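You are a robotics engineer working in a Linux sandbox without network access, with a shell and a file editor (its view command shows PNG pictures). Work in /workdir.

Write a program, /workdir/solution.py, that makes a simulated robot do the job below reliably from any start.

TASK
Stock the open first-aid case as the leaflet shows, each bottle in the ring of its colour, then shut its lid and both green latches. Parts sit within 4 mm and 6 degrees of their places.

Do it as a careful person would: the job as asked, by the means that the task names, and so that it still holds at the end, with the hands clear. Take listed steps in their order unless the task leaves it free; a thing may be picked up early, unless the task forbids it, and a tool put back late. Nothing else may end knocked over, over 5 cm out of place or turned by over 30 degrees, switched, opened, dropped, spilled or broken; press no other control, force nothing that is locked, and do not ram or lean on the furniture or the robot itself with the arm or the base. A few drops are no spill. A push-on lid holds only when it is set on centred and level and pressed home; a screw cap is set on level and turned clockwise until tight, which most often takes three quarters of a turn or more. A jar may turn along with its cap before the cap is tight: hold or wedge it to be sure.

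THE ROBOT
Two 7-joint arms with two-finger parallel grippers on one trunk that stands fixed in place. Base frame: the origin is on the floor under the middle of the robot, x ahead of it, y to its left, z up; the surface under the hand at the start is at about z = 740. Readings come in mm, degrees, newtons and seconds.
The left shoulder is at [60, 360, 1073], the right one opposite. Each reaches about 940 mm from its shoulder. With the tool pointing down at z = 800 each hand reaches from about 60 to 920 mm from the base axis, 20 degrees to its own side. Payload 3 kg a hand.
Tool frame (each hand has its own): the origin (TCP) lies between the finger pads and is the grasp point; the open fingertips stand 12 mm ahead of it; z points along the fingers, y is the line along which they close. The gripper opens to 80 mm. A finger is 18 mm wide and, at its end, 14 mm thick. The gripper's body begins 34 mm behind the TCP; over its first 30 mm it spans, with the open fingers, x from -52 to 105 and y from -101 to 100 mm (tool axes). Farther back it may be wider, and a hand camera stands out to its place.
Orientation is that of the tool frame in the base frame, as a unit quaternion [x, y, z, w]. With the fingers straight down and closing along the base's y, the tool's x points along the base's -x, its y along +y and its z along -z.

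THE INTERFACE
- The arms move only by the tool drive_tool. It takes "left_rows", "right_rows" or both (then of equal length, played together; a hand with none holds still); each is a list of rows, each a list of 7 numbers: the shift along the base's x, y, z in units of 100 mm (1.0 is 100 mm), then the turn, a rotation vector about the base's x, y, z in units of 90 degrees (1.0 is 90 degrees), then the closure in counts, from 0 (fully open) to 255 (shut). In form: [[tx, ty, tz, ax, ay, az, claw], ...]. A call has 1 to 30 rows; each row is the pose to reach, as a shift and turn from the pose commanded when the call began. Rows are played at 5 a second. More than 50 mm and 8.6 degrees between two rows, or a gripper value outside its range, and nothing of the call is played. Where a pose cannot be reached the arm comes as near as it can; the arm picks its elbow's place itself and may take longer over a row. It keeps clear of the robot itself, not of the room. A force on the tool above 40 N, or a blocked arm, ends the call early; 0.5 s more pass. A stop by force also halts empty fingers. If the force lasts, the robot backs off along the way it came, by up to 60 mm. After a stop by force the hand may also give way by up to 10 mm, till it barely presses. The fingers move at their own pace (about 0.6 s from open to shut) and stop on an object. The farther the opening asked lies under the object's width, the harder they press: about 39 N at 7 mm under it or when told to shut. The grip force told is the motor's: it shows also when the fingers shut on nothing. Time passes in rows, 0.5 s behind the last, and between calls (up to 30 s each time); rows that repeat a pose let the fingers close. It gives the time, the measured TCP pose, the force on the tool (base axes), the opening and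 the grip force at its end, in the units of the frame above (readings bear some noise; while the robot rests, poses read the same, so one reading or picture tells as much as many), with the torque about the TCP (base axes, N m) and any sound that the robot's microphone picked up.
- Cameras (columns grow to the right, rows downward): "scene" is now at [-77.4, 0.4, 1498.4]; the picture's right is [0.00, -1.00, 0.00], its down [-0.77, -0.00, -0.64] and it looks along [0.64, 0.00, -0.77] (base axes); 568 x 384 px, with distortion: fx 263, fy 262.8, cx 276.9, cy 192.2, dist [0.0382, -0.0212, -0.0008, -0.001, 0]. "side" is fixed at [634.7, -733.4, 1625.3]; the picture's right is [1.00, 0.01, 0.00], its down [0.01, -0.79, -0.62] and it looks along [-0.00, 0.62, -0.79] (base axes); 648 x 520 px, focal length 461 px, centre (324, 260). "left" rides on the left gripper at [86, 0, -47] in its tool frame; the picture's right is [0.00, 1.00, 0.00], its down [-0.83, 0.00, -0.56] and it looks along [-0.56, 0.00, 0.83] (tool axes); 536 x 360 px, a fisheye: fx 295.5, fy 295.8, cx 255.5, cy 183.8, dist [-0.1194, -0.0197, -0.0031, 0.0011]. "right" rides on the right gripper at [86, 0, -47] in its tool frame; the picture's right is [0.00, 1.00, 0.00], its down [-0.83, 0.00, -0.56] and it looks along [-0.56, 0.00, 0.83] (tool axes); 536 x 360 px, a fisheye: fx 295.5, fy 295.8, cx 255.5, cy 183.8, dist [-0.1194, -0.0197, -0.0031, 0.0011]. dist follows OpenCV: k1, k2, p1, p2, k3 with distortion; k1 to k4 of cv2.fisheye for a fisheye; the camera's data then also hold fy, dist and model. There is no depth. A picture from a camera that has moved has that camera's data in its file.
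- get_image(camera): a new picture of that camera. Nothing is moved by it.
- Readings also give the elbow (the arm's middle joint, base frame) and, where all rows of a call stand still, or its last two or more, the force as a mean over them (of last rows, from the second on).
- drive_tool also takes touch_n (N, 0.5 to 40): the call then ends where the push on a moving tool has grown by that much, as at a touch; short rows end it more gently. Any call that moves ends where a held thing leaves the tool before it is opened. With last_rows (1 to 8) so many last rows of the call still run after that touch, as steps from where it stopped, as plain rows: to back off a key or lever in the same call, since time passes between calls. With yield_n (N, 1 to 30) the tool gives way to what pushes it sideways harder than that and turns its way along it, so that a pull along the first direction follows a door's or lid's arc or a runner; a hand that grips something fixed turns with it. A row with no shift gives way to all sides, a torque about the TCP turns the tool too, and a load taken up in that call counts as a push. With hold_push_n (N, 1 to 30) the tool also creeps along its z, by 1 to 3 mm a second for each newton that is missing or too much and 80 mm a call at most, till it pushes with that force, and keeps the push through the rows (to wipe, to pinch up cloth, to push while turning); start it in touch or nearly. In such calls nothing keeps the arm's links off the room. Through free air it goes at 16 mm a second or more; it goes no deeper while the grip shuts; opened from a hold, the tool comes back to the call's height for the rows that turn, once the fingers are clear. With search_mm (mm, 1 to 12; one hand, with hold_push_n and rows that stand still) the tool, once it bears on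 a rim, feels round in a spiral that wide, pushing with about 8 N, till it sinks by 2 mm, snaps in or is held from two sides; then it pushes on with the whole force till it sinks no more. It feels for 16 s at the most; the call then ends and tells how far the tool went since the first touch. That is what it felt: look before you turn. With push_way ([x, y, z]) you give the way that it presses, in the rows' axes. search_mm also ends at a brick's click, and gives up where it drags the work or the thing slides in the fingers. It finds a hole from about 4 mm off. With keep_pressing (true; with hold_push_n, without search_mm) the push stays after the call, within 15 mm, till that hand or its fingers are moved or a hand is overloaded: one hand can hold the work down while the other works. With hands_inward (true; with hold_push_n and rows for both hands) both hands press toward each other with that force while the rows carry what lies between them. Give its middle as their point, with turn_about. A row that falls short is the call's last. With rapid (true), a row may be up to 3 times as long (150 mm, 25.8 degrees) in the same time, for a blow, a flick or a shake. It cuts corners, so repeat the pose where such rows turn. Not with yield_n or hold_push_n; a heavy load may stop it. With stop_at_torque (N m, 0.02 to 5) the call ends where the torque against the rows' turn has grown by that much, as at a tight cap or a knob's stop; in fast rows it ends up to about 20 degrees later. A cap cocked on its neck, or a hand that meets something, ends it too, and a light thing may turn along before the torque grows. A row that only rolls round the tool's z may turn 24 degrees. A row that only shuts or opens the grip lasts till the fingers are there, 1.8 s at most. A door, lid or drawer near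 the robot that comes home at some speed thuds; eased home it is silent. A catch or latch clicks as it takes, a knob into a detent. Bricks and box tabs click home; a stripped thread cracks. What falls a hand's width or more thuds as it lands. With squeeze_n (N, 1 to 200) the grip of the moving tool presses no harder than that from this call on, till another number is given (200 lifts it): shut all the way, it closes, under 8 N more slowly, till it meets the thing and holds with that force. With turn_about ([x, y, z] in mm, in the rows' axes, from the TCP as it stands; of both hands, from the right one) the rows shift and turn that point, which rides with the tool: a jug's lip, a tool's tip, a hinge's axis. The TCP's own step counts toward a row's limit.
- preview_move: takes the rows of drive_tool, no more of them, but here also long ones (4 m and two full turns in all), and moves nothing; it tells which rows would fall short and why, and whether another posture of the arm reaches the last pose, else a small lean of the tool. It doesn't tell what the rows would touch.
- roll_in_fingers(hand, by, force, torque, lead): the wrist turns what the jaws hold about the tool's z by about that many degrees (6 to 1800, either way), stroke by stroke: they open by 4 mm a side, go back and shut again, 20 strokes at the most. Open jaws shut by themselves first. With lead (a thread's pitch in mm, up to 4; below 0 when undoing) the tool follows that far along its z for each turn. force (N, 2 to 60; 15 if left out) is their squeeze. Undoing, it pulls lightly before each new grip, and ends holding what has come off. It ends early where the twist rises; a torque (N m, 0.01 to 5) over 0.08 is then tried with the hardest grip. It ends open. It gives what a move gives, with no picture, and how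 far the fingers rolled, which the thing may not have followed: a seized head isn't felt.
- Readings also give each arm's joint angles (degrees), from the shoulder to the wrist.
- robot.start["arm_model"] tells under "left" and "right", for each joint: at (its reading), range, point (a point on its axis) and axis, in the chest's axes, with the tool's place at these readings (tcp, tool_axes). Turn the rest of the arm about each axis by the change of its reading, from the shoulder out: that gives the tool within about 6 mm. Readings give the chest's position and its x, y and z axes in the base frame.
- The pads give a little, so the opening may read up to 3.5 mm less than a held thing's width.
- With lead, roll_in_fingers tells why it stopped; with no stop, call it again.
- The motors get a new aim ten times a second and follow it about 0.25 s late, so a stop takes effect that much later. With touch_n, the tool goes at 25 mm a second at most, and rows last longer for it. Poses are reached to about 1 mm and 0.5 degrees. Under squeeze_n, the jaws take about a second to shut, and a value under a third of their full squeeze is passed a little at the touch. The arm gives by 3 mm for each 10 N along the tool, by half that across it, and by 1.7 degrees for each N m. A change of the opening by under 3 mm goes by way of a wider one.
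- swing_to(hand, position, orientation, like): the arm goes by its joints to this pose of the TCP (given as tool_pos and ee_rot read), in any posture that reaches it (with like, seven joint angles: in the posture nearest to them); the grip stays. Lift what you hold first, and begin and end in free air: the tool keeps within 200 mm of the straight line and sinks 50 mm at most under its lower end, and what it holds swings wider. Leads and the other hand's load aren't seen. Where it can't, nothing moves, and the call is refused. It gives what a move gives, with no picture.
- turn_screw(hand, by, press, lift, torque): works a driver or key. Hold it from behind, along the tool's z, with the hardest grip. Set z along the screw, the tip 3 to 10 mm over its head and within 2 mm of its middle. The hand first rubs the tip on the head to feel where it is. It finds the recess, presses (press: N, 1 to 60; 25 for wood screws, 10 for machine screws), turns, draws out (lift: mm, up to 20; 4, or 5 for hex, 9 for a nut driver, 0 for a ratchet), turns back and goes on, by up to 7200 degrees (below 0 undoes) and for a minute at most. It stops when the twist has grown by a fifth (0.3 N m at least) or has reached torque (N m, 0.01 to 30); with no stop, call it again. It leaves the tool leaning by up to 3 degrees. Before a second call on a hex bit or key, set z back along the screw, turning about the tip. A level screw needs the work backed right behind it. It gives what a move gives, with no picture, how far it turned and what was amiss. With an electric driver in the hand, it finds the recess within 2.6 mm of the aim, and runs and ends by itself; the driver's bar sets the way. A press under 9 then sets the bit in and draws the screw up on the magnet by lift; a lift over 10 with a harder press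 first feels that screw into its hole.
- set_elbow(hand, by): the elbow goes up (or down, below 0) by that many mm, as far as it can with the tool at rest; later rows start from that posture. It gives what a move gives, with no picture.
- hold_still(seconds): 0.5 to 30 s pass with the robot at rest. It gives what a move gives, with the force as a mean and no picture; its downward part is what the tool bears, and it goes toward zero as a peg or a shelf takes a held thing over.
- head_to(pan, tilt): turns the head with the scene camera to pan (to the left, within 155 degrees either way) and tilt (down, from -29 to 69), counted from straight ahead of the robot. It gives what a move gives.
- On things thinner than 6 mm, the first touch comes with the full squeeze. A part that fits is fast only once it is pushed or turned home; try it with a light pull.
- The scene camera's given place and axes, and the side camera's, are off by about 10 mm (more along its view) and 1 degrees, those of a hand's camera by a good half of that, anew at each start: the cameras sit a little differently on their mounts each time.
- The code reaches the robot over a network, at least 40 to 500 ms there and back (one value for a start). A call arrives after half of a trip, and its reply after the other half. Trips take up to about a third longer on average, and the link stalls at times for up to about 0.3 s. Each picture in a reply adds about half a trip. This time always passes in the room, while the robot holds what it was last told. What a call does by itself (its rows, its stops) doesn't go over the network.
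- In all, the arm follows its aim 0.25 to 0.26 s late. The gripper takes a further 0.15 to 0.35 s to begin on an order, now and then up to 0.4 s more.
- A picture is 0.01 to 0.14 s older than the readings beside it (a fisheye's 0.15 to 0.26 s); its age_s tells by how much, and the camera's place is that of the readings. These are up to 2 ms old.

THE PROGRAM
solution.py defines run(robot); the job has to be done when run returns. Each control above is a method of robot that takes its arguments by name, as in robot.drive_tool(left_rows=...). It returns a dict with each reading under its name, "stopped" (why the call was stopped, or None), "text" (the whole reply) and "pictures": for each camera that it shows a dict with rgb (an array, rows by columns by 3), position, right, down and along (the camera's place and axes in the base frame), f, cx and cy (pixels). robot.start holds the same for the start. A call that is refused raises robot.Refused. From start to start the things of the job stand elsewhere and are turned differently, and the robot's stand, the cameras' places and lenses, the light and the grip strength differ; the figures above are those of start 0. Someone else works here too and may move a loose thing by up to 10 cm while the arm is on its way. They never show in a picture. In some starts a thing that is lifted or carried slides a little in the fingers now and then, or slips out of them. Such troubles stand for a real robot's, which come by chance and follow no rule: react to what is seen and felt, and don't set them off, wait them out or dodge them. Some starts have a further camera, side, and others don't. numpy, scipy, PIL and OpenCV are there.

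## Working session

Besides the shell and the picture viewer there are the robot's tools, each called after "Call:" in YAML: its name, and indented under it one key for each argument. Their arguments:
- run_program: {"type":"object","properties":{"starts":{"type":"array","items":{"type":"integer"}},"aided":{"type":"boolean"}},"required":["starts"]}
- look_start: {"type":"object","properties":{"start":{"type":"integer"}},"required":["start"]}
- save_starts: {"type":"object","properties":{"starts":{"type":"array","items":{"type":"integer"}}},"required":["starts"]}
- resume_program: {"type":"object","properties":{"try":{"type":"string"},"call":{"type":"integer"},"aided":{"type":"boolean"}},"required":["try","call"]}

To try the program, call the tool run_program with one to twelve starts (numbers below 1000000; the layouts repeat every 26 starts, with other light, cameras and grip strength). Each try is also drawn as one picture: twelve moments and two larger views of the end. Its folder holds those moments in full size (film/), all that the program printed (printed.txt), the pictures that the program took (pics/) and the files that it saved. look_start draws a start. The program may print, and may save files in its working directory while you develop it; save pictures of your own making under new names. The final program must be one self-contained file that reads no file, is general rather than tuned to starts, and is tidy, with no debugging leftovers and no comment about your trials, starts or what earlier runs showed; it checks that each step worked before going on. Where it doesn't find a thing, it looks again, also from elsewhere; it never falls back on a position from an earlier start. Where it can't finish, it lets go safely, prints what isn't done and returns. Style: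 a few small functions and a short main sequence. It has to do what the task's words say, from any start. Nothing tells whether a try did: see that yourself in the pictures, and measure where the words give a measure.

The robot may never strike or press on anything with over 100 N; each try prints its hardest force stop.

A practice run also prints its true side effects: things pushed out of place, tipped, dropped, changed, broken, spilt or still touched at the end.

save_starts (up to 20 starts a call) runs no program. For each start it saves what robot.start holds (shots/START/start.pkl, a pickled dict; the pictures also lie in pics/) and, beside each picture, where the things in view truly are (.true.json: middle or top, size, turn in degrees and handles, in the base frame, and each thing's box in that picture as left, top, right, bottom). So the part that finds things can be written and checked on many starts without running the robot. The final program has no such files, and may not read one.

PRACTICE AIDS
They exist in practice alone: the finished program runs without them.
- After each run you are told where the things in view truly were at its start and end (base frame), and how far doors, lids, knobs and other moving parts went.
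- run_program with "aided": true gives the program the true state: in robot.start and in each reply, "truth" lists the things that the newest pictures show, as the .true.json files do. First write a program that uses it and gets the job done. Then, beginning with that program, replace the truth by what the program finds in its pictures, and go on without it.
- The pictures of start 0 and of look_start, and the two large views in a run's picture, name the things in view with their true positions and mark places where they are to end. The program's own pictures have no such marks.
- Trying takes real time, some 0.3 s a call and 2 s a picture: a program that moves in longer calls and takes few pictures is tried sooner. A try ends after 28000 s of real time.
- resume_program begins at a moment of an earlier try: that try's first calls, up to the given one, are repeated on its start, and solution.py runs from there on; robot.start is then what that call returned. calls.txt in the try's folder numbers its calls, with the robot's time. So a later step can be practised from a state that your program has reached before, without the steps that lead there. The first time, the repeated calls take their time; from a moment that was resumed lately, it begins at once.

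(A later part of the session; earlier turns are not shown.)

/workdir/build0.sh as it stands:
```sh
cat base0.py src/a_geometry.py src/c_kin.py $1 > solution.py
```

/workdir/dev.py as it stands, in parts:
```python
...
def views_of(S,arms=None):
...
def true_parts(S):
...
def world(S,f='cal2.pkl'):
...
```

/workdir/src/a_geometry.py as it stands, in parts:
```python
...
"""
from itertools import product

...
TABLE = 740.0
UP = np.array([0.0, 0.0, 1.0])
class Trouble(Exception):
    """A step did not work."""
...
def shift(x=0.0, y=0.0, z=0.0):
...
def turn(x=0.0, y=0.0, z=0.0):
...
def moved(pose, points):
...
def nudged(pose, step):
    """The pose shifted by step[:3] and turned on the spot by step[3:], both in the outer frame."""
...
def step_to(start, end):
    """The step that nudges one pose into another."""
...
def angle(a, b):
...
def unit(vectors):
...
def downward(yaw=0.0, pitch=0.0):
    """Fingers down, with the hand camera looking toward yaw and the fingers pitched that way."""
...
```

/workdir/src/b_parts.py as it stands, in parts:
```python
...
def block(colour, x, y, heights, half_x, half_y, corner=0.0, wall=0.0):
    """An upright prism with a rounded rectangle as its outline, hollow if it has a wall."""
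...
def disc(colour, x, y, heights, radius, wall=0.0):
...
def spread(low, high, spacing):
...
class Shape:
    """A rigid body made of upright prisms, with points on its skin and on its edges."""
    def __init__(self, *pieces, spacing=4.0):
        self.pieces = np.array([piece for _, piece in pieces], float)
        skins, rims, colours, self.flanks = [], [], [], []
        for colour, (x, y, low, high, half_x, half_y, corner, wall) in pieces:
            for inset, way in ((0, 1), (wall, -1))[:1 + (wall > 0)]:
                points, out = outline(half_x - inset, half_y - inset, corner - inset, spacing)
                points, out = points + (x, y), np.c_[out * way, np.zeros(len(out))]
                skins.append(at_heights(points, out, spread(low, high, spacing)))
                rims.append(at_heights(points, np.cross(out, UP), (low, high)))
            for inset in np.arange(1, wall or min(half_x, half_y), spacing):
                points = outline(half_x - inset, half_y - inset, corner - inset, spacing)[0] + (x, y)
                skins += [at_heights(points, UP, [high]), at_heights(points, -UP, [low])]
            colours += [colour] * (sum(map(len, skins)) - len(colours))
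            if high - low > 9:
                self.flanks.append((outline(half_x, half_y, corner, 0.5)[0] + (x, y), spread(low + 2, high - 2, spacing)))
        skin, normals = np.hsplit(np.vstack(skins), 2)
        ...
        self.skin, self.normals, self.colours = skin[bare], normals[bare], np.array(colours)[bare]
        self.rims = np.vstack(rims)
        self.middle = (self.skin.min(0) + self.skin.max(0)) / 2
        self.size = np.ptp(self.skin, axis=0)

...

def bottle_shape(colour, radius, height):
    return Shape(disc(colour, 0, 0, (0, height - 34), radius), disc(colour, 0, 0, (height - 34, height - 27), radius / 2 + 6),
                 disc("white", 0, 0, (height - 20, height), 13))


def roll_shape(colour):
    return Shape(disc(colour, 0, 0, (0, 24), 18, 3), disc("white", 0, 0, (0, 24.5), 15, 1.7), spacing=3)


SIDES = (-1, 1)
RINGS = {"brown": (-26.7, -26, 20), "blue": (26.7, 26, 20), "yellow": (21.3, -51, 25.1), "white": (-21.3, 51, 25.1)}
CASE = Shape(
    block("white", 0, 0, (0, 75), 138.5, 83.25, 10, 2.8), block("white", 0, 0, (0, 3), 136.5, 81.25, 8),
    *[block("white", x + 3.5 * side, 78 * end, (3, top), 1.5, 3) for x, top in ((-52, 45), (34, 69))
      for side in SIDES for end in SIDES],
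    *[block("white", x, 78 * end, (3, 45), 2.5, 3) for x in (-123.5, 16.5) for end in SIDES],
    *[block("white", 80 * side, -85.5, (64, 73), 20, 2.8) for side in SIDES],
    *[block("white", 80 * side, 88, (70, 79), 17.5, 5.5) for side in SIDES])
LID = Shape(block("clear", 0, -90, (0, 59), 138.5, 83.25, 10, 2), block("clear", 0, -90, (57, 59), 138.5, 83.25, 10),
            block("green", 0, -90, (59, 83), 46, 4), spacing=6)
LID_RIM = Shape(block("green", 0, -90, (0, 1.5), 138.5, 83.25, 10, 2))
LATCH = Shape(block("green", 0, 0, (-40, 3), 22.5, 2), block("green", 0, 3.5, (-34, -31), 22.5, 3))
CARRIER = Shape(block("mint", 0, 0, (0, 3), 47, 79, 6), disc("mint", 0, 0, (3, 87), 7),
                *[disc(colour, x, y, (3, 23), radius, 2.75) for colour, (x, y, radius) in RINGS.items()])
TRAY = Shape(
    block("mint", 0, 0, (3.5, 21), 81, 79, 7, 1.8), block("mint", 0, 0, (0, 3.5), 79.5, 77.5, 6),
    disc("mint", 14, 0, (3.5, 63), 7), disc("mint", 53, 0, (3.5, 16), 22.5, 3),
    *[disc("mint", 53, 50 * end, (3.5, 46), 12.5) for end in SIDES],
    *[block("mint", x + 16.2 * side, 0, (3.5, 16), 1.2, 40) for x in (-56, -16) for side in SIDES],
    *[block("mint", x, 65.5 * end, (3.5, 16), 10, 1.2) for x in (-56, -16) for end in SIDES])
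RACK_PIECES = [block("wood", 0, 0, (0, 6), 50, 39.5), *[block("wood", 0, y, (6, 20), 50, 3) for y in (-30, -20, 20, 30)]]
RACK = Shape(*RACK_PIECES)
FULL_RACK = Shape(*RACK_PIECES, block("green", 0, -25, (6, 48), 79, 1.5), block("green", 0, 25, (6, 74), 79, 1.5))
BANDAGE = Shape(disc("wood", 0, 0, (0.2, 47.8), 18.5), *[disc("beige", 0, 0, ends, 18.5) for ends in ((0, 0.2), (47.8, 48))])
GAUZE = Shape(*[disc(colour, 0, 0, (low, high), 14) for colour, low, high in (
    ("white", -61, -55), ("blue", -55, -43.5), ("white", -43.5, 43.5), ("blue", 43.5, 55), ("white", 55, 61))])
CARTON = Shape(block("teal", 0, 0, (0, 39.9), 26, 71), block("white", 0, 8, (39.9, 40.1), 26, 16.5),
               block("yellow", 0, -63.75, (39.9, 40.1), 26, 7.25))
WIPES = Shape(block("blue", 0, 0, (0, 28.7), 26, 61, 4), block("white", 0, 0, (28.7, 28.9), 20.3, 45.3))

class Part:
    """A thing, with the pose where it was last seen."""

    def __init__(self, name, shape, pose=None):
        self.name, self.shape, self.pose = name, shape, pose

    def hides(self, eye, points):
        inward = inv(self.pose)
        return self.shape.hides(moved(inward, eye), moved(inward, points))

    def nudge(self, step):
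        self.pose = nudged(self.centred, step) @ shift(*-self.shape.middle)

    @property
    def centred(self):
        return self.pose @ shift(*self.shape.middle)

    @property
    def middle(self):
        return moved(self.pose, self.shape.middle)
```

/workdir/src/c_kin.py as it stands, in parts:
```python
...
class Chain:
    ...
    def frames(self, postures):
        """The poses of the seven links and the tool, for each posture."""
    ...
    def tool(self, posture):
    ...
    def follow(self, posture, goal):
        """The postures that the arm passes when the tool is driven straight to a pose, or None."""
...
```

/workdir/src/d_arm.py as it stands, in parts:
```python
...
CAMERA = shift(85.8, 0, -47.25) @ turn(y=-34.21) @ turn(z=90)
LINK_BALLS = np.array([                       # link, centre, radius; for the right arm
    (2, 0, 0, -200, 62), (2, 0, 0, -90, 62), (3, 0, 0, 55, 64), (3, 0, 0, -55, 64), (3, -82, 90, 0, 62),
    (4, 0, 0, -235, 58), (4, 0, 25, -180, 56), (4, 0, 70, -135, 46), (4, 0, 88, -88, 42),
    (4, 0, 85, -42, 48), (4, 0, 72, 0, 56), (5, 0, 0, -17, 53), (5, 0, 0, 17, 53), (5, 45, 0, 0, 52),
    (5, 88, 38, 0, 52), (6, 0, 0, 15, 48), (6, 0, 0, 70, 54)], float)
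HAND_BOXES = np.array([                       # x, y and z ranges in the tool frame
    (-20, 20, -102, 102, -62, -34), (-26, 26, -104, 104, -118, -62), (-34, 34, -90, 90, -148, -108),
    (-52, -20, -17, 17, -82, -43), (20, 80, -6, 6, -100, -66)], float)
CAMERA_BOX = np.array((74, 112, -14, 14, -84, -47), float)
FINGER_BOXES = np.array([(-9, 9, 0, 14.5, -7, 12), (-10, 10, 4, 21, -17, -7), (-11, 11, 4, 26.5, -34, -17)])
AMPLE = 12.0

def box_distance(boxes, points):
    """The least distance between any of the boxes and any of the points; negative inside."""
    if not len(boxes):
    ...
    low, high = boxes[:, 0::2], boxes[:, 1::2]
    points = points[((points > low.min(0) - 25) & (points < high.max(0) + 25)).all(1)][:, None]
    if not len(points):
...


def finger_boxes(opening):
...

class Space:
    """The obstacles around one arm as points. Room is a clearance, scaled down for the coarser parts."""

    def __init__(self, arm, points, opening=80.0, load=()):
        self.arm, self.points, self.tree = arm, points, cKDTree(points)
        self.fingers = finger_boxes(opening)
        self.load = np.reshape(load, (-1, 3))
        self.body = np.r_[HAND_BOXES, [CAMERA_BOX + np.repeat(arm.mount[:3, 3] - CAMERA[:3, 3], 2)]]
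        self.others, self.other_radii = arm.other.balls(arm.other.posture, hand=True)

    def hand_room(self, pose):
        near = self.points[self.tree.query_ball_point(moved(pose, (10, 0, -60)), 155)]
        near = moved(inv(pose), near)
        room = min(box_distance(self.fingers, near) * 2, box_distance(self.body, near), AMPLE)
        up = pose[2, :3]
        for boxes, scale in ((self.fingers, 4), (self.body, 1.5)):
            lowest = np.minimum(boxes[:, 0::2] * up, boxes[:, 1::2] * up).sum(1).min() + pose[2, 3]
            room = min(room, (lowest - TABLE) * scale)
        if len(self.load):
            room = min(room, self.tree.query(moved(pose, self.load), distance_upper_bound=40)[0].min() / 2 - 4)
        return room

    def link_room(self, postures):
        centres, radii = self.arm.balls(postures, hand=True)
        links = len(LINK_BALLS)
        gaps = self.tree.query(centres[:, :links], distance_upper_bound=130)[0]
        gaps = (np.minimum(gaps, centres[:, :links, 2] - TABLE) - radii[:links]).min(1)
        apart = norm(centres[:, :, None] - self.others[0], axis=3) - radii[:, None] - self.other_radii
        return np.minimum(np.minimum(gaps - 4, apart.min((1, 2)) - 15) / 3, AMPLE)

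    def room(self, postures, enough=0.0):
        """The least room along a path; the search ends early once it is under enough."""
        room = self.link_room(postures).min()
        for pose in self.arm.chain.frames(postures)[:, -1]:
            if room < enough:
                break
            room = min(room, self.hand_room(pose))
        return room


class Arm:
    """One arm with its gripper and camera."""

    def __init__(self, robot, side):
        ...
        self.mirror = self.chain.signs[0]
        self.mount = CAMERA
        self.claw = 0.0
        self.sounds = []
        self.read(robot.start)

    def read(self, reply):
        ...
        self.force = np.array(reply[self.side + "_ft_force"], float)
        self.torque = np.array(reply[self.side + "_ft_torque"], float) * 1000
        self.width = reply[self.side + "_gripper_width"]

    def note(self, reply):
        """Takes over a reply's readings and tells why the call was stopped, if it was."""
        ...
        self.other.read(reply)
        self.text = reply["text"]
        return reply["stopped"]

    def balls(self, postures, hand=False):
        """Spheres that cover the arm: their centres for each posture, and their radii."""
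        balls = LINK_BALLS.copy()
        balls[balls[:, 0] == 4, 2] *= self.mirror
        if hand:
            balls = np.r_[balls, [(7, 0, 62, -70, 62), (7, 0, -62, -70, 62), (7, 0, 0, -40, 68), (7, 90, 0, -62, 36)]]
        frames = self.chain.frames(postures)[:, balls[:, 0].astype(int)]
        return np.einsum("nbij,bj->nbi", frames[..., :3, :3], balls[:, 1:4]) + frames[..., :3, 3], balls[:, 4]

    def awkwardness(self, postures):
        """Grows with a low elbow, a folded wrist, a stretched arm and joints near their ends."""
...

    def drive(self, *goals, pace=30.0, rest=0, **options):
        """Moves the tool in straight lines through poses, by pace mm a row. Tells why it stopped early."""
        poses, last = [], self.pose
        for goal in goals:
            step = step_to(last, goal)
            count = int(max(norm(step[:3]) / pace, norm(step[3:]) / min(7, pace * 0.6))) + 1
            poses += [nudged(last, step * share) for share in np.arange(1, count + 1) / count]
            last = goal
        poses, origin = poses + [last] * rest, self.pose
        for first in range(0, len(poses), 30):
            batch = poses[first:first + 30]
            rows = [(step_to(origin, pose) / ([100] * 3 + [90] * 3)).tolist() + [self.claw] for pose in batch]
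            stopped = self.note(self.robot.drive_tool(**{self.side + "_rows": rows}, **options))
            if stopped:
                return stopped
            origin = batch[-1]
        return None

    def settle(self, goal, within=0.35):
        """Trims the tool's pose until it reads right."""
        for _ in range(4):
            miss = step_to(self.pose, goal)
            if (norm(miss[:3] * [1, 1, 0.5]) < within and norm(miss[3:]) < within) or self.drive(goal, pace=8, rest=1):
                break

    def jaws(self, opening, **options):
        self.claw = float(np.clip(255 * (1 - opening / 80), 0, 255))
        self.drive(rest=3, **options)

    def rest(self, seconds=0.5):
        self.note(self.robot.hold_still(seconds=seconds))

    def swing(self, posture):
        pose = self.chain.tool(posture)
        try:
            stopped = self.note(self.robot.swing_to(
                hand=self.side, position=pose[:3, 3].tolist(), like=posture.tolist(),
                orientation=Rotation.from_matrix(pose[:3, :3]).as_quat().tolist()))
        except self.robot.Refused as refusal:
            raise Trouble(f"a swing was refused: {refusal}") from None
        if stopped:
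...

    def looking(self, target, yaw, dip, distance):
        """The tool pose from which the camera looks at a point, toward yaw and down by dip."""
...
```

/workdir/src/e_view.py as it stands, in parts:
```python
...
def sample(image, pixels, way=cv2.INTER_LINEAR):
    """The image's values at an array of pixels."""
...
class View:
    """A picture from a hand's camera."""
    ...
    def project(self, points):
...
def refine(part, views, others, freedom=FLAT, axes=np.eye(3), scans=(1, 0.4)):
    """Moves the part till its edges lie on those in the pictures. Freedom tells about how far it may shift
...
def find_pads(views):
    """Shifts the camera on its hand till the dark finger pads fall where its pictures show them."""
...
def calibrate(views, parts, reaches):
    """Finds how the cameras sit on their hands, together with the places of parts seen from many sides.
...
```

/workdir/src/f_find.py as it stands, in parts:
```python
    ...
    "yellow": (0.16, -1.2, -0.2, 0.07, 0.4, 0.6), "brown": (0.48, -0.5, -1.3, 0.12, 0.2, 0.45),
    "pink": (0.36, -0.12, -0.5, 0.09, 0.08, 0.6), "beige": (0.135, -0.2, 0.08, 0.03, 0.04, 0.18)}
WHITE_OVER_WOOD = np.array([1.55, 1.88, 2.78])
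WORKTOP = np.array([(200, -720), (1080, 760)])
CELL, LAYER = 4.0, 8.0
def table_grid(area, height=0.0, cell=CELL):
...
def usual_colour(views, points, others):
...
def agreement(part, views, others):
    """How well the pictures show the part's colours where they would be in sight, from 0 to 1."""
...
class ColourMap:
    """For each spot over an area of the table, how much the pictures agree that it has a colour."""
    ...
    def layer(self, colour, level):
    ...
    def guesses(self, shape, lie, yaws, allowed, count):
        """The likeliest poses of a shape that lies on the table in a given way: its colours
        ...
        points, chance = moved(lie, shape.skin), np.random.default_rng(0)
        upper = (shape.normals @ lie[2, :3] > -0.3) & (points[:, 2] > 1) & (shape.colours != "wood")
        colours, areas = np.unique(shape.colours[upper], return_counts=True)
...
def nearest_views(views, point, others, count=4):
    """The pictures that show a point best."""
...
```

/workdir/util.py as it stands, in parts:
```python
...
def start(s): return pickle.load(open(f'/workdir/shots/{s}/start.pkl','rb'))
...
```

```bash
cd /workdir
python - <<'EOF'
s=open('src/a_geometry.py').read()
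s=s.replace("from itertools import product","from copy import copy\nfrom itertools import product")
open('src/a_geometry.py','w').write(s)

s=open('src/b_parts.py').read()
i=s.index('def bottle_shape');j=s.index('SIDES =')
s=s[:i]+'''def bottle_shape(colour, radius, height):
    shape = Shape(disc(colour, 0, 0, (0.8, height - 34), radius), disc("white", 0, 0, (height - 20, height), 13),
                  disc(colour, 0, 0, (height - 34, height - 26), radius / 2 + 5.5))
    shape.rims = shape.rims[abs(shape.rims[:, 2] - height + 30) > 5]
    return shape


def roll_shape(colour):
    return Shape(disc(colour, 0, 0, (0.3, 24.3), 18, 3), disc("plain", 0, 0, (0.2, 24.4), 15, 1.7),
                 *[disc("white", 0, 0, ends, 15, 1.7) for ends in ((0, 0.2), (24.4, 24.6))], spacing=3)


'''+s[j:]
s=s.replace('disc("wood"','disc("plain"').replace('block("wood"','block("plain"').replace('block("clear"','block("plain"')
s=s.replace("        self.rims = np.vstack(rims)\n","""        rims = np.vstack(rims)
        self.rims = np.delete(rims, cKDTree(rims[:, :3]).query_pairs(0.45, output_type="ndarray")[:, 0], axis=0)
""")
i=s.index('class Part')
s=s[:i]+'''class Part:
    """A thing, with the pose where it was last seen. It moves along with its base, if it has one."""

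    def __init__(self, name, shape, offset=None, base=None):
        self.name, self.shape, self.offset, self.base = name, shape, offset, base

    @property
    def pose(self):
        return self.offset if self.base is None else self.base.pose @ self.offset

    @pose.setter
    def pose(self, pose):
        self.offset = pose if self.base is None else inv(self.base.pose) @ pose

    @property
    def centred(self):
        return self.pose @ shift(*self.shape.middle)

    @property
    def middle(self):
        return self.centred[:3, 3]

    def put_on(self, base):
        self.base, self.pose = base, self.pose

    def nudge(self, step):
        self.pose = nudged(self.centred, step) @ shift(*-self.shape.middle)

    def hides(self, eye, points):
        inward = inv(self.pose)
        return self.shape.hides(moved(inward, eye), moved(inward, points))


ONE_WAY = [np.eye(4)]
TWO_WAYS = [np.eye(4), turn(z=180)]
ROUND = [turn(z=yaw) for yaw in range(0, 360, 15)]
PITCHES = (0, 12, -12, 24, -24, 35, -35, 45, -45)


class Item(Part):
    """A thing to stock. It belongs at a seat in its host, and looks the same when turned by any of its twins.
    A grip is a cost and a tool pose in the item's frame. Where the fingers have no room at the seat,
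    it may be let go up to drop mm higher and leeway mm along the host's x."""

    def __init__(self, name, shape, host, seat, twins, width, holds, lies=ONE_WAY, drop=0, leeway=0.0):
        super().__init__(name, shape)
        self.host, self.seat, self.twins, self.width, self.lies = host, seat, twins, width, lies
        self.drop, self.leeway, self.lost = drop, leeway, True
        self.round = len(twins) >= len(ROUND)
        self.grips = sorted([(cost + (pitch / 15) ** 2, hold @ turn(y=-pitch)) for cost, hold in holds for pitch in PITCHES],
                            key=lambda grip: grip[0])

    def miss(self):
        """How far the item is from its seat, in mm and in degrees."""
        seat = self.host.pose @ self.seat
        if self.round:
            tilt = min(angle((seat @ twin)[:3, 2], self.pose[:3, 2]) for twin in self.twins)
        else:
            tilt = min(norm(step_to(seat @ twin, self.pose)[3:]) for twin in self.twins)
        return norm(moved(seat, self.shape.middle) - self.middle), tilt


def either_end(height):
    return ROUND + [shift(z=height) @ turn(x=180) @ twin for twin in ROUND]


def on_side(radius, height):
    return shift(z=radius) @ turn(x=90) @ shift(z=-height / 2)


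def stock_list(case):
    """The things to stock, in the leaflet's order."""
    def divider(name, x, height):
        holds = [(abs(along) / 12, shift(along, 0, height - 2) @ downward()) for along in (0, 25, -25, 50, -50)]
        return Item(name, Shape(block("green", 0, 0, (0, height), 79, 1.5)), case, shift(x, 0, 3) @ turn(z=90),
                    TWO_WAYS, 3, holds, [on_side(1.5, height)], drop=6)

    def pack(name, shape, x, leeway):
        holds = [(abs(along) / 8, shift(0, along, shape.size[2] + 1) @ downward(90)) for along in (0, 20, -20)]
        return Item(name, shape, case, shift(x, 0, 3), TWO_WAYS, 52, holds, drop=36, leeway=leeway)

    def holder(name, shape, seat, x, height):
        return Item(name, shape, case, seat, ONE_WAY, 14, [(0, shift(x, 0, height) @ twin @ downward()) for twin in ROUND])

    def bottle(name, colour, radius, height):
        return Item(name + " bottle", bottle_shape(colour, radius, height), carrier, shift(*RINGS[colour][:2], 3), ROUND,
                    26, [(0, shift(z=height - 8) @ downward())], ONE_WAY + [on_side(radius, height)])

    def gauze(x):
        holds = [(abs(along) / 8, turn(x=-90) @ shift(0, along, 5) @ downward(90)) for along in (0, 20, -20)]
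        return Item("gauze bandage", GAUZE, tray, shift(x, 0, 3.5) @ on_side(14, 0), either_end(0), 28, holds,
                    [on_side(14, 0)], drop=24, leeway=3.0)

    def roll(name, shape, y, z, grip_height, drop):
        width, _, height = shape.size
        return Item(name + " roll", shape, tray, shift(53, y, z), either_end(height), width,
                    [(0, shift(z=grip_height) @ downward())], ONE_WAY + [on_side(width / 2, height)], drop=drop)

    carrier = holder("bottle carrier", CARRIER, shift(87.5, 0, 3), 0, 74)
    tray = holder("tray", TRAY, shift(-53.5, 0, 45), 14, 52)
    return [divider("low divider", -52, 42), divider("tall divider", 34, 68),
            pack("syrup carton", CARTON, -95, 2.0), pack("wipes pack", WIPES, -9, -1.5), carrier,
            bottle("iodine", "brown", 16.5, 88), bottle("saline", "blue", 16.5, 96),
            bottle("lotion", "yellow", 21.5, 98), bottle("spirit", "white", 21.5, 116), tray, gauze(-56), gauze(-16),
            *[roll(colour, roll_shape(colour), y, z, 20, drop) for colour, y in (("blue", 50), ("pink", -50))
              for z, drop in ((3.5, 26), (28.1, 6))], roll("beige", BANDAGE, 0, 3.5, 41, 4)]


'''
open('src/b_parts.py','w').write(s)

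s=open('src/d_arm.py').read()
s=s.replace("AMPLE = 12.0","AMPLE = 25.0").replace("low.min(0) - 25","low.min(0) - 30").replace("high.max(0) + 25","high.max(0) + 30")
s=s.replace("FINGER_BOXES = np.array([(-9, 9, 0, 14.5, -7, 12), (-10, 10, 4, 21, -17, -7), (-11, 11, 4, 26.5, -34, -17)])",
"""FINGER_BOXES = np.array([(-9, 9, 0, 14, -6, 12), (-9.5, 9.5, 4, 17.5, -11, -6), (-10, 10, 4, 22, -17, -11),
                         (-11, 11, 4, 26.5, -34, -17)])""")
i=s.index('class Space');j=s.index('class Arm')
s=s[:i]+'''class Space:
    """The obstacles around one arm, as points. Room is the clearance, less a margin for the coarser parts."""

    def __init__(self, arm, points):
        self.arm, self.points = arm, np.r_[points, [(0, 0, 0)]]
        self.tree = cKDTree(self.points, balanced_tree=False)
        self.fingers = finger_boxes(arm.width)
        self.load = moved(arm.held.offset, arm.held.shape.skin[::3]) if arm.held else ()
        self.body = np.r_[HAND_BOXES, [CAMERA_BOX + np.repeat(arm.mount[:3, 3] - CAMERA[:3, 3], 2)]]
        self.others, self.other_radii = arm.other.balls(arm.other.posture)

    def with_hand(self, opening, load=()):
        space = copy(self)
        space.fingers, space.load = finger_boxes(opening), load
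        return space

    def load_room(self, pose):
        if not len(self.load):
            return AMPLE
        points = moved(pose, self.load)
        return min(self.tree.query(points, distance_upper_bound=AMPLE + 5)[0].min(), points[:, 2].min() - TABLE) - 4

    def hand_room(self, pose):
        near = moved(inv(pose), self.points[(abs(self.points - moved(pose, (10, 0, -60))) < 160).all(1)])
        room = min(AMPLE, self.load_room(pose))
        for boxes, margin in ((self.fingers, 0), (self.body, 2)):
            lowest = np.minimum(boxes[:, 0::2] * pose[2, :3], boxes[:, 1::2] * pose[2, :3]).sum(1).min() + pose[2, 3]
            room = min(room, box_distance(boxes, near) - margin, (lowest - TABLE - margin) * 2)
        return room

    def link_room(self, postures):
        centres, radii = self.arm.balls(postures)
        links = len(LINK_BALLS)
        gaps = self.tree.query(centres[:, :links], distance_upper_bound=100)[0]
        gaps = (np.minimum(gaps, centres[:, :links, 2] - TABLE) - radii[:links]).min(1)
        apart = norm(centres[:, :, None] - self.others[0], axis=3) - radii[:, None] - self.other_radii
        return np.minimum(np.minimum(gaps - 6, apart.min((1, 2)) - 10), AMPLE)

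    def room(self, postures, enough=0.0):
        """The least room along a path; the search ends early once it is under enough."""
        room = self.link_room(postures).min()
        for pose in self.arm.chain.frames(postures)[:, -1]:
            if room < enough:
                break
            room = min(room, self.hand_room(pose))
        return room


'''+s[j:]
s=s.replace('''        self.mount = CAMERA
        self.claw = 0.0
        self.sounds = []
        self.read(robot.start)
''','''        self.mount, self.white = CAMERA, None
        self.claw, self.held, self.clicks = 0.0, None, 0
        self.read(robot.start)
        self.aim = self.pose
''')
s=s.replace('''        self.torque = np.array(reply[self.side + "_ft_torque"], float) * 1000
''','')
s=s.replace('''        self.text = reply["text"]
''','''        self.clicks += sum(line.count("click") for line in reply["text"].splitlines() if line.startswith("heard"))
''')
s=s.replace('''    def balls(self, postures, hand=False):''','''    def balls(self, postures):''')
s=s.replace('''        balls = LINK_BALLS.copy()
        balls[balls[:, 0] == 4, 2] *= self.mirror
        if hand:
            balls = np.r_[balls, [(7, 0, 62, -70, 62), (7, 0, -62, -70, 62), (7, 0, 0, -40, 68), (7, 90, 0, -62, 36)]]
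''','''        balls = np.r_[LINK_BALLS, HAND_BALLS]
        balls[balls[:, 0] == 4, 2] *= self.mirror
''')
s=s.replace("HAND_BOXES = np","HAND_BALLS = [(7, 0, 62, -70, 62), (7, 0, -62, -70, 62), (7, 0, 0, -40, 68), (7, 90, 0, -62, 36)]\nHAND_BOXES = np")
i=s.index('    def drive');j=s.index('    def looking')
s=s[:i]+'''    def drive(self, *goals, pace=30.0, rest=0, **options):
        """Moves the tool in straight lines through poses, by pace mm a row. Tells why it stopped early."""
        poses, last = [], self.aim
        for goal in goals:
            step = step_to(last, goal)
            count = int(max(norm(step[:3]) / pace, norm(step[3:]) / min(7, pace * 0.6))) + 1
            poses += [nudged(last, step * share) for share in np.arange(1, count + 1) / count]
            last = goal
        poses += [last] * rest
        for first in range(0, len(poses), 30):
            batch = poses[first:first + 30]
            rows = [(step_to(self.aim, pose) / np.repeat([100, 90], 3)).tolist() + [self.claw] for pose in batch]
            stopped = self.note(self.robot.drive_tool(**{self.side + "_rows": rows}, **options))
            if stopped or norm(step_to(self.pose, batch[-1])) > 8:
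                self.aim = self.pose
                return stopped or "the arm fell short"
            self.aim = batch[-1]
        return None

    def move(self, *goals, **options):
        """Like drive, for a way that should be free."""
        stopped = self.drive(*goals, **options)
        if stopped:
            raise Trouble(f"a move was stopped: {stopped}")

    def jaws(self, opening, squeeze=200):
        self.claw = float(np.clip(255 * (1 - opening / 80), 0, 255))
        self.drive(rest=4, squeeze_n=squeeze)

    def swing(self, posture):
        pose = self.chain.tool(posture)
        try:
            stopped = self.note(self.robot.swing_to(
                hand=self.side, position=pose[:3, 3].tolist(), like=posture.tolist(),
                orientation=Rotation.from_matrix(pose[:3, :3]).as_quat().tolist()))
        except self.robot.Refused as refusal:
            raise Trouble(f"a swing was refused: {refusal}") from None
        self.aim = self.pose if stopped else pose
        if stopped:
            raise Trouble(f"a swing was stopped: {stopped}")

    def look(self):
        self.note(self.robot.hold_still(seconds=0.5))
        view = View(self.robot.get_image(camera=self.side)["pictures"][self.side], self)
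        self.pose = view.tool
        return view

'''+s[j:]
open('src/d_arm.py','w').write(s)

s=open('src/f_find.py').read()
s=s.replace('(shape.colours != "wood")','(shape.colours != "plain")').replace('"pink": (0.36, -0.12, -0.5, 0.09, 0.08, 0.6)','"pink": (0.39, -0.15, -0.6, 0.07, 0.09, 0.6)')
open('src/f_find.py','w').write(s)
EOF
cat > src/g_plan.py <<'EOF'
# ---------------------------------------------------------------- planning moves

def tightness(room):
    return 12 / (np.maximum(room, 0) + 1)


def best_postures(space, pose):
    """The cost and posture of the easiest few clear ways to hold the tool at a pose."""
    postures = space.arm.chain.postures(pose)
    costs = space.arm.awkwardness(postures) + abs(postures - space.arm.posture).max(1) / 200
    easiest = np.argsort(costs)[:40]
    if not len(easiest):
        return []
    rooms = space.link_room(postures[easiest])
    costs = costs[easiest] + tightness(rooms / 2)
    return [(costs[index], postures[easiest[index]]) for index in np.argsort(costs) if rooms[index] > 0][:5:2]


def lifts(space, posture):
    """Clear paths up from a posture, to several heights, with their lengths."""
    chain = space.arm.chain
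    pose = chain.tool(posture)
    inward = unit((chain.shoulder - pose[:3, 3]) * [1, 1, 0])
    enough = min(space.room(posture[None], -99) - 1, 2)
    found = [(0, posture[None])]
    for height in (50, 110, 180, 260, 350):
        for back in (0, 50, 120) * bool(pose[2, 3] + height < TABLE + 560):
            path = chain.follow(posture, shift(*(UP * height + inward * back)) @ pose)
            if path is not None and space.room(path[::-2], enough) >= enough:
                found.append((height + back, path))
                break
    return found


def travel(space, posture):
    """Takes the arm to a posture by the lowest clear way: up, across by its joints, and down."""
    arm = space.arm
    ways = sorted(product(lifts(space, arm.posture), lifts(space, posture)), key=lambda way: way[0][0] + way[1][0])
    for enough, ((_, up), (_, down)) in product((AMPLE, 12, 5), ways):
        sweep = abs(down[-1] - up[-1])
        if space.room(np.linspace(up[-1], down[-1], int(sweep @ [4, 3, 3, 3, 2, 2, 1] / 10) + 2), enough) >= enough:
            arm.move(*[arm.chain.tool(top) for top in up[1:][-1:]])
            for stop in np.linspace(up[-1], down[-1], int((sweep * [2, 2, 2, 2, 2, 2, 1]).max() / 140) + 2)[1:]:
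                arm.swing(stop)
            arm.move(*[arm.chain.tool(end) for end in down[:-1][:1]])
            return
    raise Trouble("there is no clear way for the arm")


def go_to(space, poses):
    """Takes the tool to the first of some poses that it can get to."""
    for pose in poses:
        for _, posture in best_postures(space, pose)[:1]:
            if space.room(posture[None], 15) >= 15:
                return travel(space, posture)
    raise Trouble("the arm cannot get there")


class Approach:
    """A way into a tool pose: the posture to start from, and the shifts from the pose to pass, outermost first."""

    def __init__(self, cost=np.inf, posture=None, shifts=(), twin=None):
        self.cost, self.posture, self.shifts, self.twin = cost, posture, shifts, twin


def way_out(space, loaded, pose, posture, shifts):
    """The room on a way out of a pose, and the posture at its end. The load counts after the first leg."""
    room = AMPLE
    for index, step in enumerate(shifts):
        path = space.arm.chain.follow(posture, shift(*step) @ pose)
        if path is None or room <= 0:
            return -1, None
        room, posture = min(room, (loaded if index else space).room(path[1:])), path[-1]
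    above = (loaded.hand_room(shift(*(shifts[-1] + UP * height)) @ pose) for height in range(40, 280, 45))
    return min(room, *above) if room > 0 else room, posture


def best_approach(space, loaded, options, exits, bound):
    """The cheapest approach to any of some options, each a cost, a tool pose and the twin it is for."""
    best = Approach(bound)
    starts = [(cost + effort, pose, twin, posture) for cost, pose, twin in options
              for effort, posture in best_postures(space, pose)]
    for cost, pose, twin, posture in sorted(starts, key=lambda start: start[0])[:18]:
        for detour, shifts in exits(pose):
            if cost + detour + 1.5 < best.cost:
                room, end = way_out(space, loaded, pose, posture, shifts)
                if room > 0 and cost + detour + tightness(room) < best.cost:
                    best = Approach(cost + detour + tightness(room), end, shifts[::-1], twin)
    return best


def within_reach(arm, pose):
    return pose[2, 2] < -0.6 and abs(pose[2, 1]) < 0.13 and len(arm.chain.postures(pose)) > 0


def pick_opening(item):
    return min(item.width + 16, 80)


def plan_pick(space, item, grip, bound):
    def exits(pose):
        aside = [turn(z=yaw)[:3, 0] * far + UP * 50 for far in (70, 130) for yaw in range(0, 360, 45)]
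        return [(0, [UP * 75]), (1, [UP * 28, UP * 28 - pose[:3, 2] * 70]), *[(3, [UP * 28, step]) for step in aside]]

    empty = space.with_hand(pick_opening(item))
    loaded = space.with_hand(item.width, moved(inv(grip), item.shape.skin[::3]))
    poses = [(item.pose @ twin @ grip, twin) for twin in item.twins]
    rooms = [(empty.hand_room(pose), pose, twin) for pose, twin in poses if within_reach(space.arm, pose)]
    return best_approach(empty, loaded, [(tightness(room), *rest) for room, *rest in rooms if room > 0.5], exits, bound)


RELEASE = 3.4


def release_height(space, item, pose):
    """How far above a tool pose the fingers first have room to let go, and that room; None if too high."""
    empty = space.with_hand(item.width + RELEASE)
    if empty.hand_room(shift(z=item.drop) @ pose) > 0.4:
        for height in range(0, item.drop + 1, 2):
            room = empty.hand_room(shift(z=height) @ pose)
            if room > 0.4:
                return height, room
    return None


def plan_place(space, item, grip, goal, twins, bound):
    def exits(pose):
        return [(0, [UP * max(TABLE + 140 - moved(pose, loaded.load)[:, 2].min(), 60)])]

    loaded = space.with_hand(item.width, moved(inv(grip), item.shape.skin[::3]))
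    options = []
    for twin in twins:
        pose = goal @ twin @ grip
        release = within_reach(space.arm, pose) and release_height(space, item, pose)
        if release:
            options.append((release[0] / 4 + tightness(release[1]) / 3, shift(z=release[0]) @ pose, twin))
    return best_approach(space.with_hand(item.width + RELEASE), loaded, options, exits, bound)


def plan_transfer(space, item, goal, twins):
    """The best grip for taking an item to a goal, with the approaches at both ends, or None."""
    best, bound = None, 70.0
    for cost, grip in item.grips:
        skin = moved(inv(grip), item.shape.skin)
        if cost + 7 > bound:
            break
        if min(box_distance(space.body, skin), box_distance(finger_boxes(pick_opening(item)), skin)) > 2:
            pick = plan_pick(space, item, grip, bound - cost - 3)
            place = pick.shifts and plan_place(space, item, grip, goal, twins, bound - cost - pick.cost)
            if place and place.shifts:
                best, bound = (grip, pick, place), cost + pick.cost + place.cost - 1
    return best


EOF
cat > src/h_world.py <<'EOF'
# ---------------------------------------------------------------- knowing where things are

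HINGE, LATCH_PIVOT = shift(0, 90, 75), shift(0, -180.7, 17.8)
TABLE_LOOKS = [(450, -360, 0, 85), (800, -360, 0, 68), (830, -70, 20, 57), (640, -400, -80, 75)]


class World:
    """Both arms, and all that has been seen on the table."""

    def __init__(self, robot):
        self.arms = left, right = Arm(robot, "left"), Arm(robot, "right")
        left.other, right.other = right, left
        self.case, self.rack = Part("case", CASE), Part("rack", RACK)
        self.lid = Part("lid", LID, base=self.case)
        self.latches = [Part("latch", LATCH, base=self.lid) for _ in SIDES]
        self.items = stock_list(self.case)
        self.furniture = np.zeros((0, 3))
        self.worktop = np.ones(table_grid(WORKTOP).shape[:2], np.uint8)
        self.lid_angle, self.latch_angles = None, None

    def set_lid(self, lid_angle, latch_angles):
        self.lid_angle, self.latch_angles = lid_angle, list(latch_angles)
        self.lid.offset = HINGE @ turn(x=-lid_angle)
        for latch, side, latch_angle in zip(self.latches, SIDES, latch_angles):
            latch.offset = shift(80 * side) @ LATCH_PIVOT @ turn(x=-latch_angle)

    def solids(self, *but):
        """The parts that hide what is behind them."""
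        parts = [self.case, self.rack, *self.latches, *[item for item in self.items if not item.lost]]
        return [part for part in parts if part.offset is not None and part not in but]

    def space(self, arm, *but):
        parts = self.solids(arm.held, *but) + [self.lid] * (self.lid.offset is not None and self.lid not in but)
        return Space(arm, np.vstack([self.furniture] + [moved(part.pose, part.shape.skin) for part in parts]))

    def on_table(self, spots):
        return sample(self.worktop, ((spots[..., :2] - WORKTOP[0]) / CELL)[..., ::-1], cv2.INTER_NEAREST) > 0

    def arms_for(self, point):
        return sorted(self.arms, key=lambda arm: norm(arm.chain.shoulder - point))


def park(world, arm):
    pose = shift(330, -380 * arm.mirror, 1230) @ downward()
    if norm(step_to(arm.pose, pose)) > 20:
        go_to(world.space(arm), [pose])


def looks_at(world, arm, sights):
    """Pictures from those of some sights that the arm can get to; each is a point, a yaw, a dip and a distance."""
    views = []
    park(world, arm.other)
    for target, yaw, dip, distance in sights:
        poses = [arm.looking(np.array(target), yaw + aside, dip - flatter, distance + back) for aside, back, flatter
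                 in product((0, 25, -25), (0, 70, 150), (0, 12, 24))]
        try:
            go_to(world.space(arm), poses)
            views.append(arm.look())
        except Trouble:
            continue
    return views


def rating(part, views, others, freedom=FLAT, axes=np.eye(3)):
    """Fits a part to the pictures, and tells how well its edges and colours agree with them."""
    return refine(part, views, others, freedom, axes) * agreement(part, views, others)


def greenness(views, points):
    """How green the pictures are at each row of points."""
    total, count = 0, 1e-6
    for view in views:
        pixels = view.project(points)
        red, green, blue = np.moveaxis(sample(view.rgb, pixels) / view.arm.white + 0.04, -1, 0)
        seen = sample(view.open, pixels)
        total, count = total + (np.clip(np.log(green / np.maximum(red, blue)), 0, 0.3) * seen).sum(-1), count + seen.sum(-1)
    return total / count / 0.3


def find_lid(world, views):
    """Reads the angles of the lid and its latches off their green, and tells how much of it there was."""
    lids, flaps = np.arange(0, 125.0), np.arange(0, 106.0, 3)
    flap = np.array(list(product((-18, 0, 18), [0], spread(-38, -2, 6))))
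    flap = np.array([[moved(shift(80 * side) @ LATCH_PIVOT @ turn(x=-by), flap) for by in flaps] for side in SIDES])
    poses = [world.case.pose @ HINGE @ turn(x=-by) for by in lids]
    rims = greenness(views, np.array([moved(pose, LID_RIM.rims[::3, :3]) for pose in poses]))
    latches = greenness(views, np.array([moved(pose, flap) for pose in poses]))
    scores = 2 * rims + latches.max(2).mean(1)
    world.set_lid(lids[scores.argmax()], [np.median(flaps[row >= row.max() * 0.97]) for row in latches[scores.argmax()]])
    return scores.max()


def find_case(world, views):
    """Finds the case anywhere on the table. Its lid tells its back from its front."""
    case, found = world.case, []
    for case.pose in ColourMap(views, WORKTOP).guesses(CASE, np.eye(4), np.arange(0, 180, 4), world.on_table, 4):
        share = refine(case, views, [], FLAT * 2.5)
        for case.pose in [case.pose @ twin for twin in TWO_WAYS]:
            found.append((share * find_lid(world, views), case.pose))
    score, case.pose = max(found, key=lambda guess: guess[0])
    find_lid(world, views)
    return score


def case_sights(world, arm):
    return [(world.case.middle, yaw * arm.mirror, dip, 400) for yaw, dip in ((-70, 80), (10, 62), (100, 70))]


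def meet_the_case(world):
    """Finds the case, and calibrates the hands' cameras on it. Gives the pictures taken."""
    views = []
    for arm in world.arms:
        arm.move(shift(z=max(TABLE + 440 - arm.pose[2, 3], 0)) @ arm.pose)
    for x, yaw in ((540, 55), (600, 0), (450, 100)):
        for arm in world.arms:
            views += looks_at(world, arm, [((x, 30, TABLE), yaw * arm.mirror, 64, 590)])
            own = [view for view in views if view.arm is arm]
            arm.white = usual_colour(own, table_grid([(300, -500), (900, 500)], cell=15), []) * WHITE_OVER_WOOD
            find_pads(own)
        if find_case(world, views) > 0.2:
            break
    else:
        raise Trouble("the case is nowhere to be seen")
    for arm in world.arms[::-1]:
        views += looks_at(world, arm, case_sights(world, arm) + table_sights(arm))
        own = [view for view in views if view.arm is arm]
        floor = moved(world.case.pose, table_grid([(-110, -55), (110, 55)], 3 - TABLE, 8))
        arm.white = usual_colour(own, floor, [world.case, world.lid])
        find_pads(own)
    refine(world.case, views, [], FLAT * 1.5)
    if calibrate(views, [world.case], (8, 6, 5, 4, 3, 3, 2, 2, 1.5, 1.5)) < 0.35:
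        raise Trouble("the cameras could not be calibrated")
    find_lid(world, views)
    return views


def table_sights(arm, aside=0):
    return [((x, y * arm.mirror, TABLE), (yaw + aside) * arm.mirror, dip, 420 / np.sin(np.radians(dip)))
            for x, y, yaw, dip in TABLE_LOOKS]


def candidates(world, colours, shape, lies, is_round):
    """The ratings and poses of the places where a shape may lie, best first."""
    found, others = [], [world.case, *world.latches]
    for lie in lies:
        yaws = np.zeros(1) if is_round and abs(lie[2, 2]) > 0.5 else np.arange(0, 360, 6)
        freedom = FLAT * np.r_[0.8 + abs(lie[:2, :3]) @ shape.size / 70, 1, 1, 1, 1.2 if len(yaws) > 1 else 0.001]
        for pose in colours.guesses(shape, lie, yaws, world.on_table, 6):
            part = Part("guess", shape, pose)
            views = nearest_views(colours.views, part.middle, others + [world.lid])
            found.append((rating(part, views, others, freedom, (pose @ inv(lie))[:3, :3]), part.pose))
    return sorted(found, key=lambda guess: -guess[0])


def is_taken(world, shape, pose):
    """Whether something else is known to be where a shape would be."""
    points = moved(pose, shape.skin[::7])
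    return any((part.shape.distance(moved(inv(part.pose), points)) < 3).mean() > 0.3 for part in world.solids())


def find_items(world, colours, items, upright, enough):
    """Seeks lost items in a colour map, large ones first."""
    for item in sorted(items, key=lambda item: -norm(item.shape.size)):
        for score, pose in candidates(world, colours, item.shape, item.lies[:1 if upright else None], item.round):
            if score > enough and not is_taken(world, item.shape, pose):
                item.base, item.pose, item.lost, item.score = None, pose, False, score
                break


def find_rack(world, colours, enough):
    score, pose = candidates(world, colours, FULL_RACK, ONE_WAY, False)[0]
    if score > enough:
        world.rack.pose = pose
        for divider, side in zip(world.items, SIDES):
            divider.pose, divider.lost, divider.score = pose @ shift(0, 25 * side, 6), False, score


def blobs(mask, width, way=cv2.MORPH_OPEN):
    return cv2.morphologyEx(mask.astype(np.uint8), way, np.ones((int(width / CELL) | 1,) * 2), borderType=cv2.BORDER_REPLICATE)


def map_worktop(world, colours):
    wood = blobs(colours.layer("wood", 0) > 0.25, 16)
    edge = max(cv2.findContours(blobs(wood, 300, cv2.MORPH_CLOSE), cv2.RETR_EXTERNAL, cv2.CHAIN_APPROX_SIMPLE)[0], key=cv2.contourArea)
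    world.worktop = cv2.fillPoly(np.zeros_like(wood), [edge], 1)


def map_furniture(world, colours):
    """Takes the table's far and left ends for walls, and all else on it that is neither wood nor known for heaps."""
    spots = table_grid(WORKTOP)
    far, left = spots[world.worktop > 0].max(0)[:2]
    left = np.median([row[inside > 0, 1].max() for row, inside in zip(spots, world.worktop) if inside.any()])
    heights = spread(TABLE, TABLE + 800, 16)
    walls = [*product([far], spread(WORKTOP[0, 1], left, 16), heights[:30]), *product(spread(0, far, 16), [left], heights)]
    strange = (colours.layer("wood", 0) < 0.1) & (spots[..., 0] > 240) & (spots[..., 0] < far) & (spots[..., 1] < left)
    known = np.vstack([moved(part.pose, part.shape.skin) for part in world.solids() + [world.lid]])
    strange = blobs(strange & (cKDTree(known[:, :2]).query(spots[..., :2], distance_upper_bound=16)[0] > 15), 24)
    tops = np.clip(cv2.distanceTransform(strange, cv2.DIST_L2, 3) * CELL * 2, 46, 300)
    heaps = (spots + tops[..., None] * UP)[::2, ::2][strange[::2, ::2] > 0]
    world.furniture = np.vstack([walls, heaps, heaps - UP * 15, heaps - UP * 30])


def take_stock(world, views):
    """Finds everything on the table."""
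    colours = ColourMap(views, WORKTOP, [world.case, world.lid])
    map_worktop(world, colours)
    find_rack(world, colours, 0.2)
    find_items(world, colours, world.items[2:], True, 0.15)
    map_furniture(world, colours)


EOF
cat > det.py <<'EOF'
from dev import *
KEY={'syrup':'syrup','wipes':'wipes','gauze':'gauze','blue roll':'blue strap','pink roll':'pink strap'}
out={}
for S in eval(sys.argv[1]):
    t0=time.time();w=World(types.SimpleNamespace(start=start(S)));V,arms=views_of(S,{a.side:a for a in w.arms});ps=true_parts(S)
    first=[]
    for a in w.arms:
        own=[v for v in V if v.arm is a and v.tag=='case'][1:2];first+=own;find_pads(own);a.white=usual_colour(own,table_grid([(300,-500),(900,500)],cell=15),[])*WHITE_OVER_WOOD
    sc=find_case(w,first);e0=step_to(ps[0].pose,w.case.pose)[[0,1,5]]
    for a in w.arms:
        own=[v for v in V if v.arm is a];a.white=usual_colour(own,moved(w.case.pose,table_grid([(-110,-55),(110,55)],3-TABLE,8)),[w.case,w.lid]);find_pads(own)
    refine(w.case,V,[],FLAT*1.5);c=calibrate(V,[w.case],(8,6,5,4,3,3,2,2,1.5,1.5));find_lid(w,V);take_stock(w,V);bad=[]
    for it in w.items:
        k=next((v for n,v in KEY.items() if n in it.name),it.name)
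        if it.lost: bad.append(it.name+' lost');continue
        d=min([norm(p.middle-it.middle) for p in ps if k in p.name],default=0)
        if d>3 or it.score<.3: bad.append(f'{it.name} d{d:.0f} s{it.score:.2f}')
    print(S,f'{sc:.2f}',e0.round(),f'{c:.2f}',w.lid_angle,*w.latch_angles,round(time.time()-t0),bad,flush=True)
    out[S]=dict(case=w.case.pose,rack=w.rack.pose,lid=(w.lid_angle,w.latch_angles),items=[i.offset for i in w.items],furniture=w.furniture,worktop=w.worktop,mounts=[a.mount for a in w.arms],whites=[a.white for a in w.arms])
pickle.dump(out,open(f'det{sys.argv[2]}.pkl','wb'))
EOF
(python det.py 'range(0,13)' a > a.log 2>&1 & python det.py 'range(13,26)' b > b.log 2>&1; wait); cat a.log b.log | cut -c1-220 | head -40
```

```text
0 0.88 [-1. -2.  0.] 0.73 105.0 67.5 69.0 37 ['pink roll d1 s0.28']
1 0.58 [-3.  1. -1.] 0.61 105.0 69.0 69.0 38 ['pink roll d1 s0.25', 'pink roll d2 s0.17']
2 0.68 [-1. -2. -0.] 0.71 106.0 63.0 61.5 33 ['pink roll d1 s0.24', 'pink roll d1 s0.20']
3 0.22 [-2.  0.  0.] 0.67 106.0 60.0 60.0 36 ['pink roll d0 s0.27', 'pink roll d2 s0.26']
4 0.57 [15.  3. -0.] 0.66 105.0 70.5 69.0 32 ['pink roll d0 s0.29', 'pink roll d2 s0.21']
5 0.38 [-1. -5.  0.] 0.71 105.0 70.5 69.0 30 []
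6 0.51 [-1. -5.  0.] 0.66 106.0 63.0 61.5 35 ['blue roll d2 s0.30', 'pink roll d2 s0.22', 'pink roll d2 s0.22', 'beige roll d0 s0.28']
7 0.55 [1. 0. 1.] 0.78 106.0 61.5 63.0 33 ['pink roll d1 s0.29', 'beige roll d0 s0.25']
8 0.80 [ 8. -0.  2.] 0.75 106.0 64.5 63.0 34 []
9 0.55 [-1. -6. -0.] 0.64 106.0 58.5 63.0 42 ['pink roll d2 s0.28']
10 0.49 [-2. -0. -0.] 0.63 105.0 70.5 69.0 48 ['pink roll d1 s0.23', 'pink roll d1 s0.23']
11 0.18 [   1.    1. -180.] 0.54 85.0 9.0 102.0 33 []
12 0.55 [-2.  0. -1.] 0.74 106.0 63.0 63.0 24 ['pink roll d1 s0.30']
13 0.51 [-2. -1.  0.] 0.70 106.0 61.5 63.0 40 ['pink roll d1 s0.30', 'pink roll d3 s0.24']
14 0.37 [15. -9. -0.] 0.51 106.0 63.0 63.0 36 ['pink roll d1 s0.24', 'pink roll d2 s0.23']
15 0.55 [-3. -4. -0.] 0.68 105.0 69.0 69.0 32 ['pink roll d2 s0.26', 'pink roll d3 s0.24']
16 0.28 [-4.  2.  1.] 0.74 106.0 61.5 60.0 34 ['low divider lost', 'tall divider lost']
17 0.23 [12.  1.  0.] 0.61 106.0 61.5 61.5 31 ['pink roll d1 s0.30', 'pink roll d1 s0.28']
18 0.51 [-0. -4. -1.] 0.60 105.0 69.0 69.0 28 ['pink roll d0 s0.26', 'pink roll d0 s0.22', 'beige roll d0 s0.20']
19 0.53 [-4.  3. -0.] 0.69 105.0 69.0 67.5 32 ['pink roll d1 s0.25', 'pink roll d1 s0.21']
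20 0.50 [0. 1. 1.] 0.68 106.0 61.5 63.0 32 ['pink roll d2 s0.24']
21 0.16 [60. 44. 90.] 0.35 71.0 13.5 91.5 31 ['bottle carrier d2 s0.17', 'pink roll d1 s0.22']
22 0.79 [ 9. -3. -0.] 0.74 105.0 69.0 70.5 41 ['pink roll d1 s0.27']
23 0.50 [-0.  1. -0.] 0.64 105.0 69.0 69.0 43 ['pink roll d1 s0.29', 'pink roll d2 s0.20']
24 0.55 [ 1.  1. -0.] 0.57 105.0 69.0 69.0 45 ['pink roll d1 s0.22', 'pink roll d4 s0.18', 'beige roll d0 s0.29']
25 0.55 [-1. -1.  1.] 0.64 105.0 67.5 69.0 27 ['blue roll d2 s0.18', 'pink roll d1 s0.29']
```

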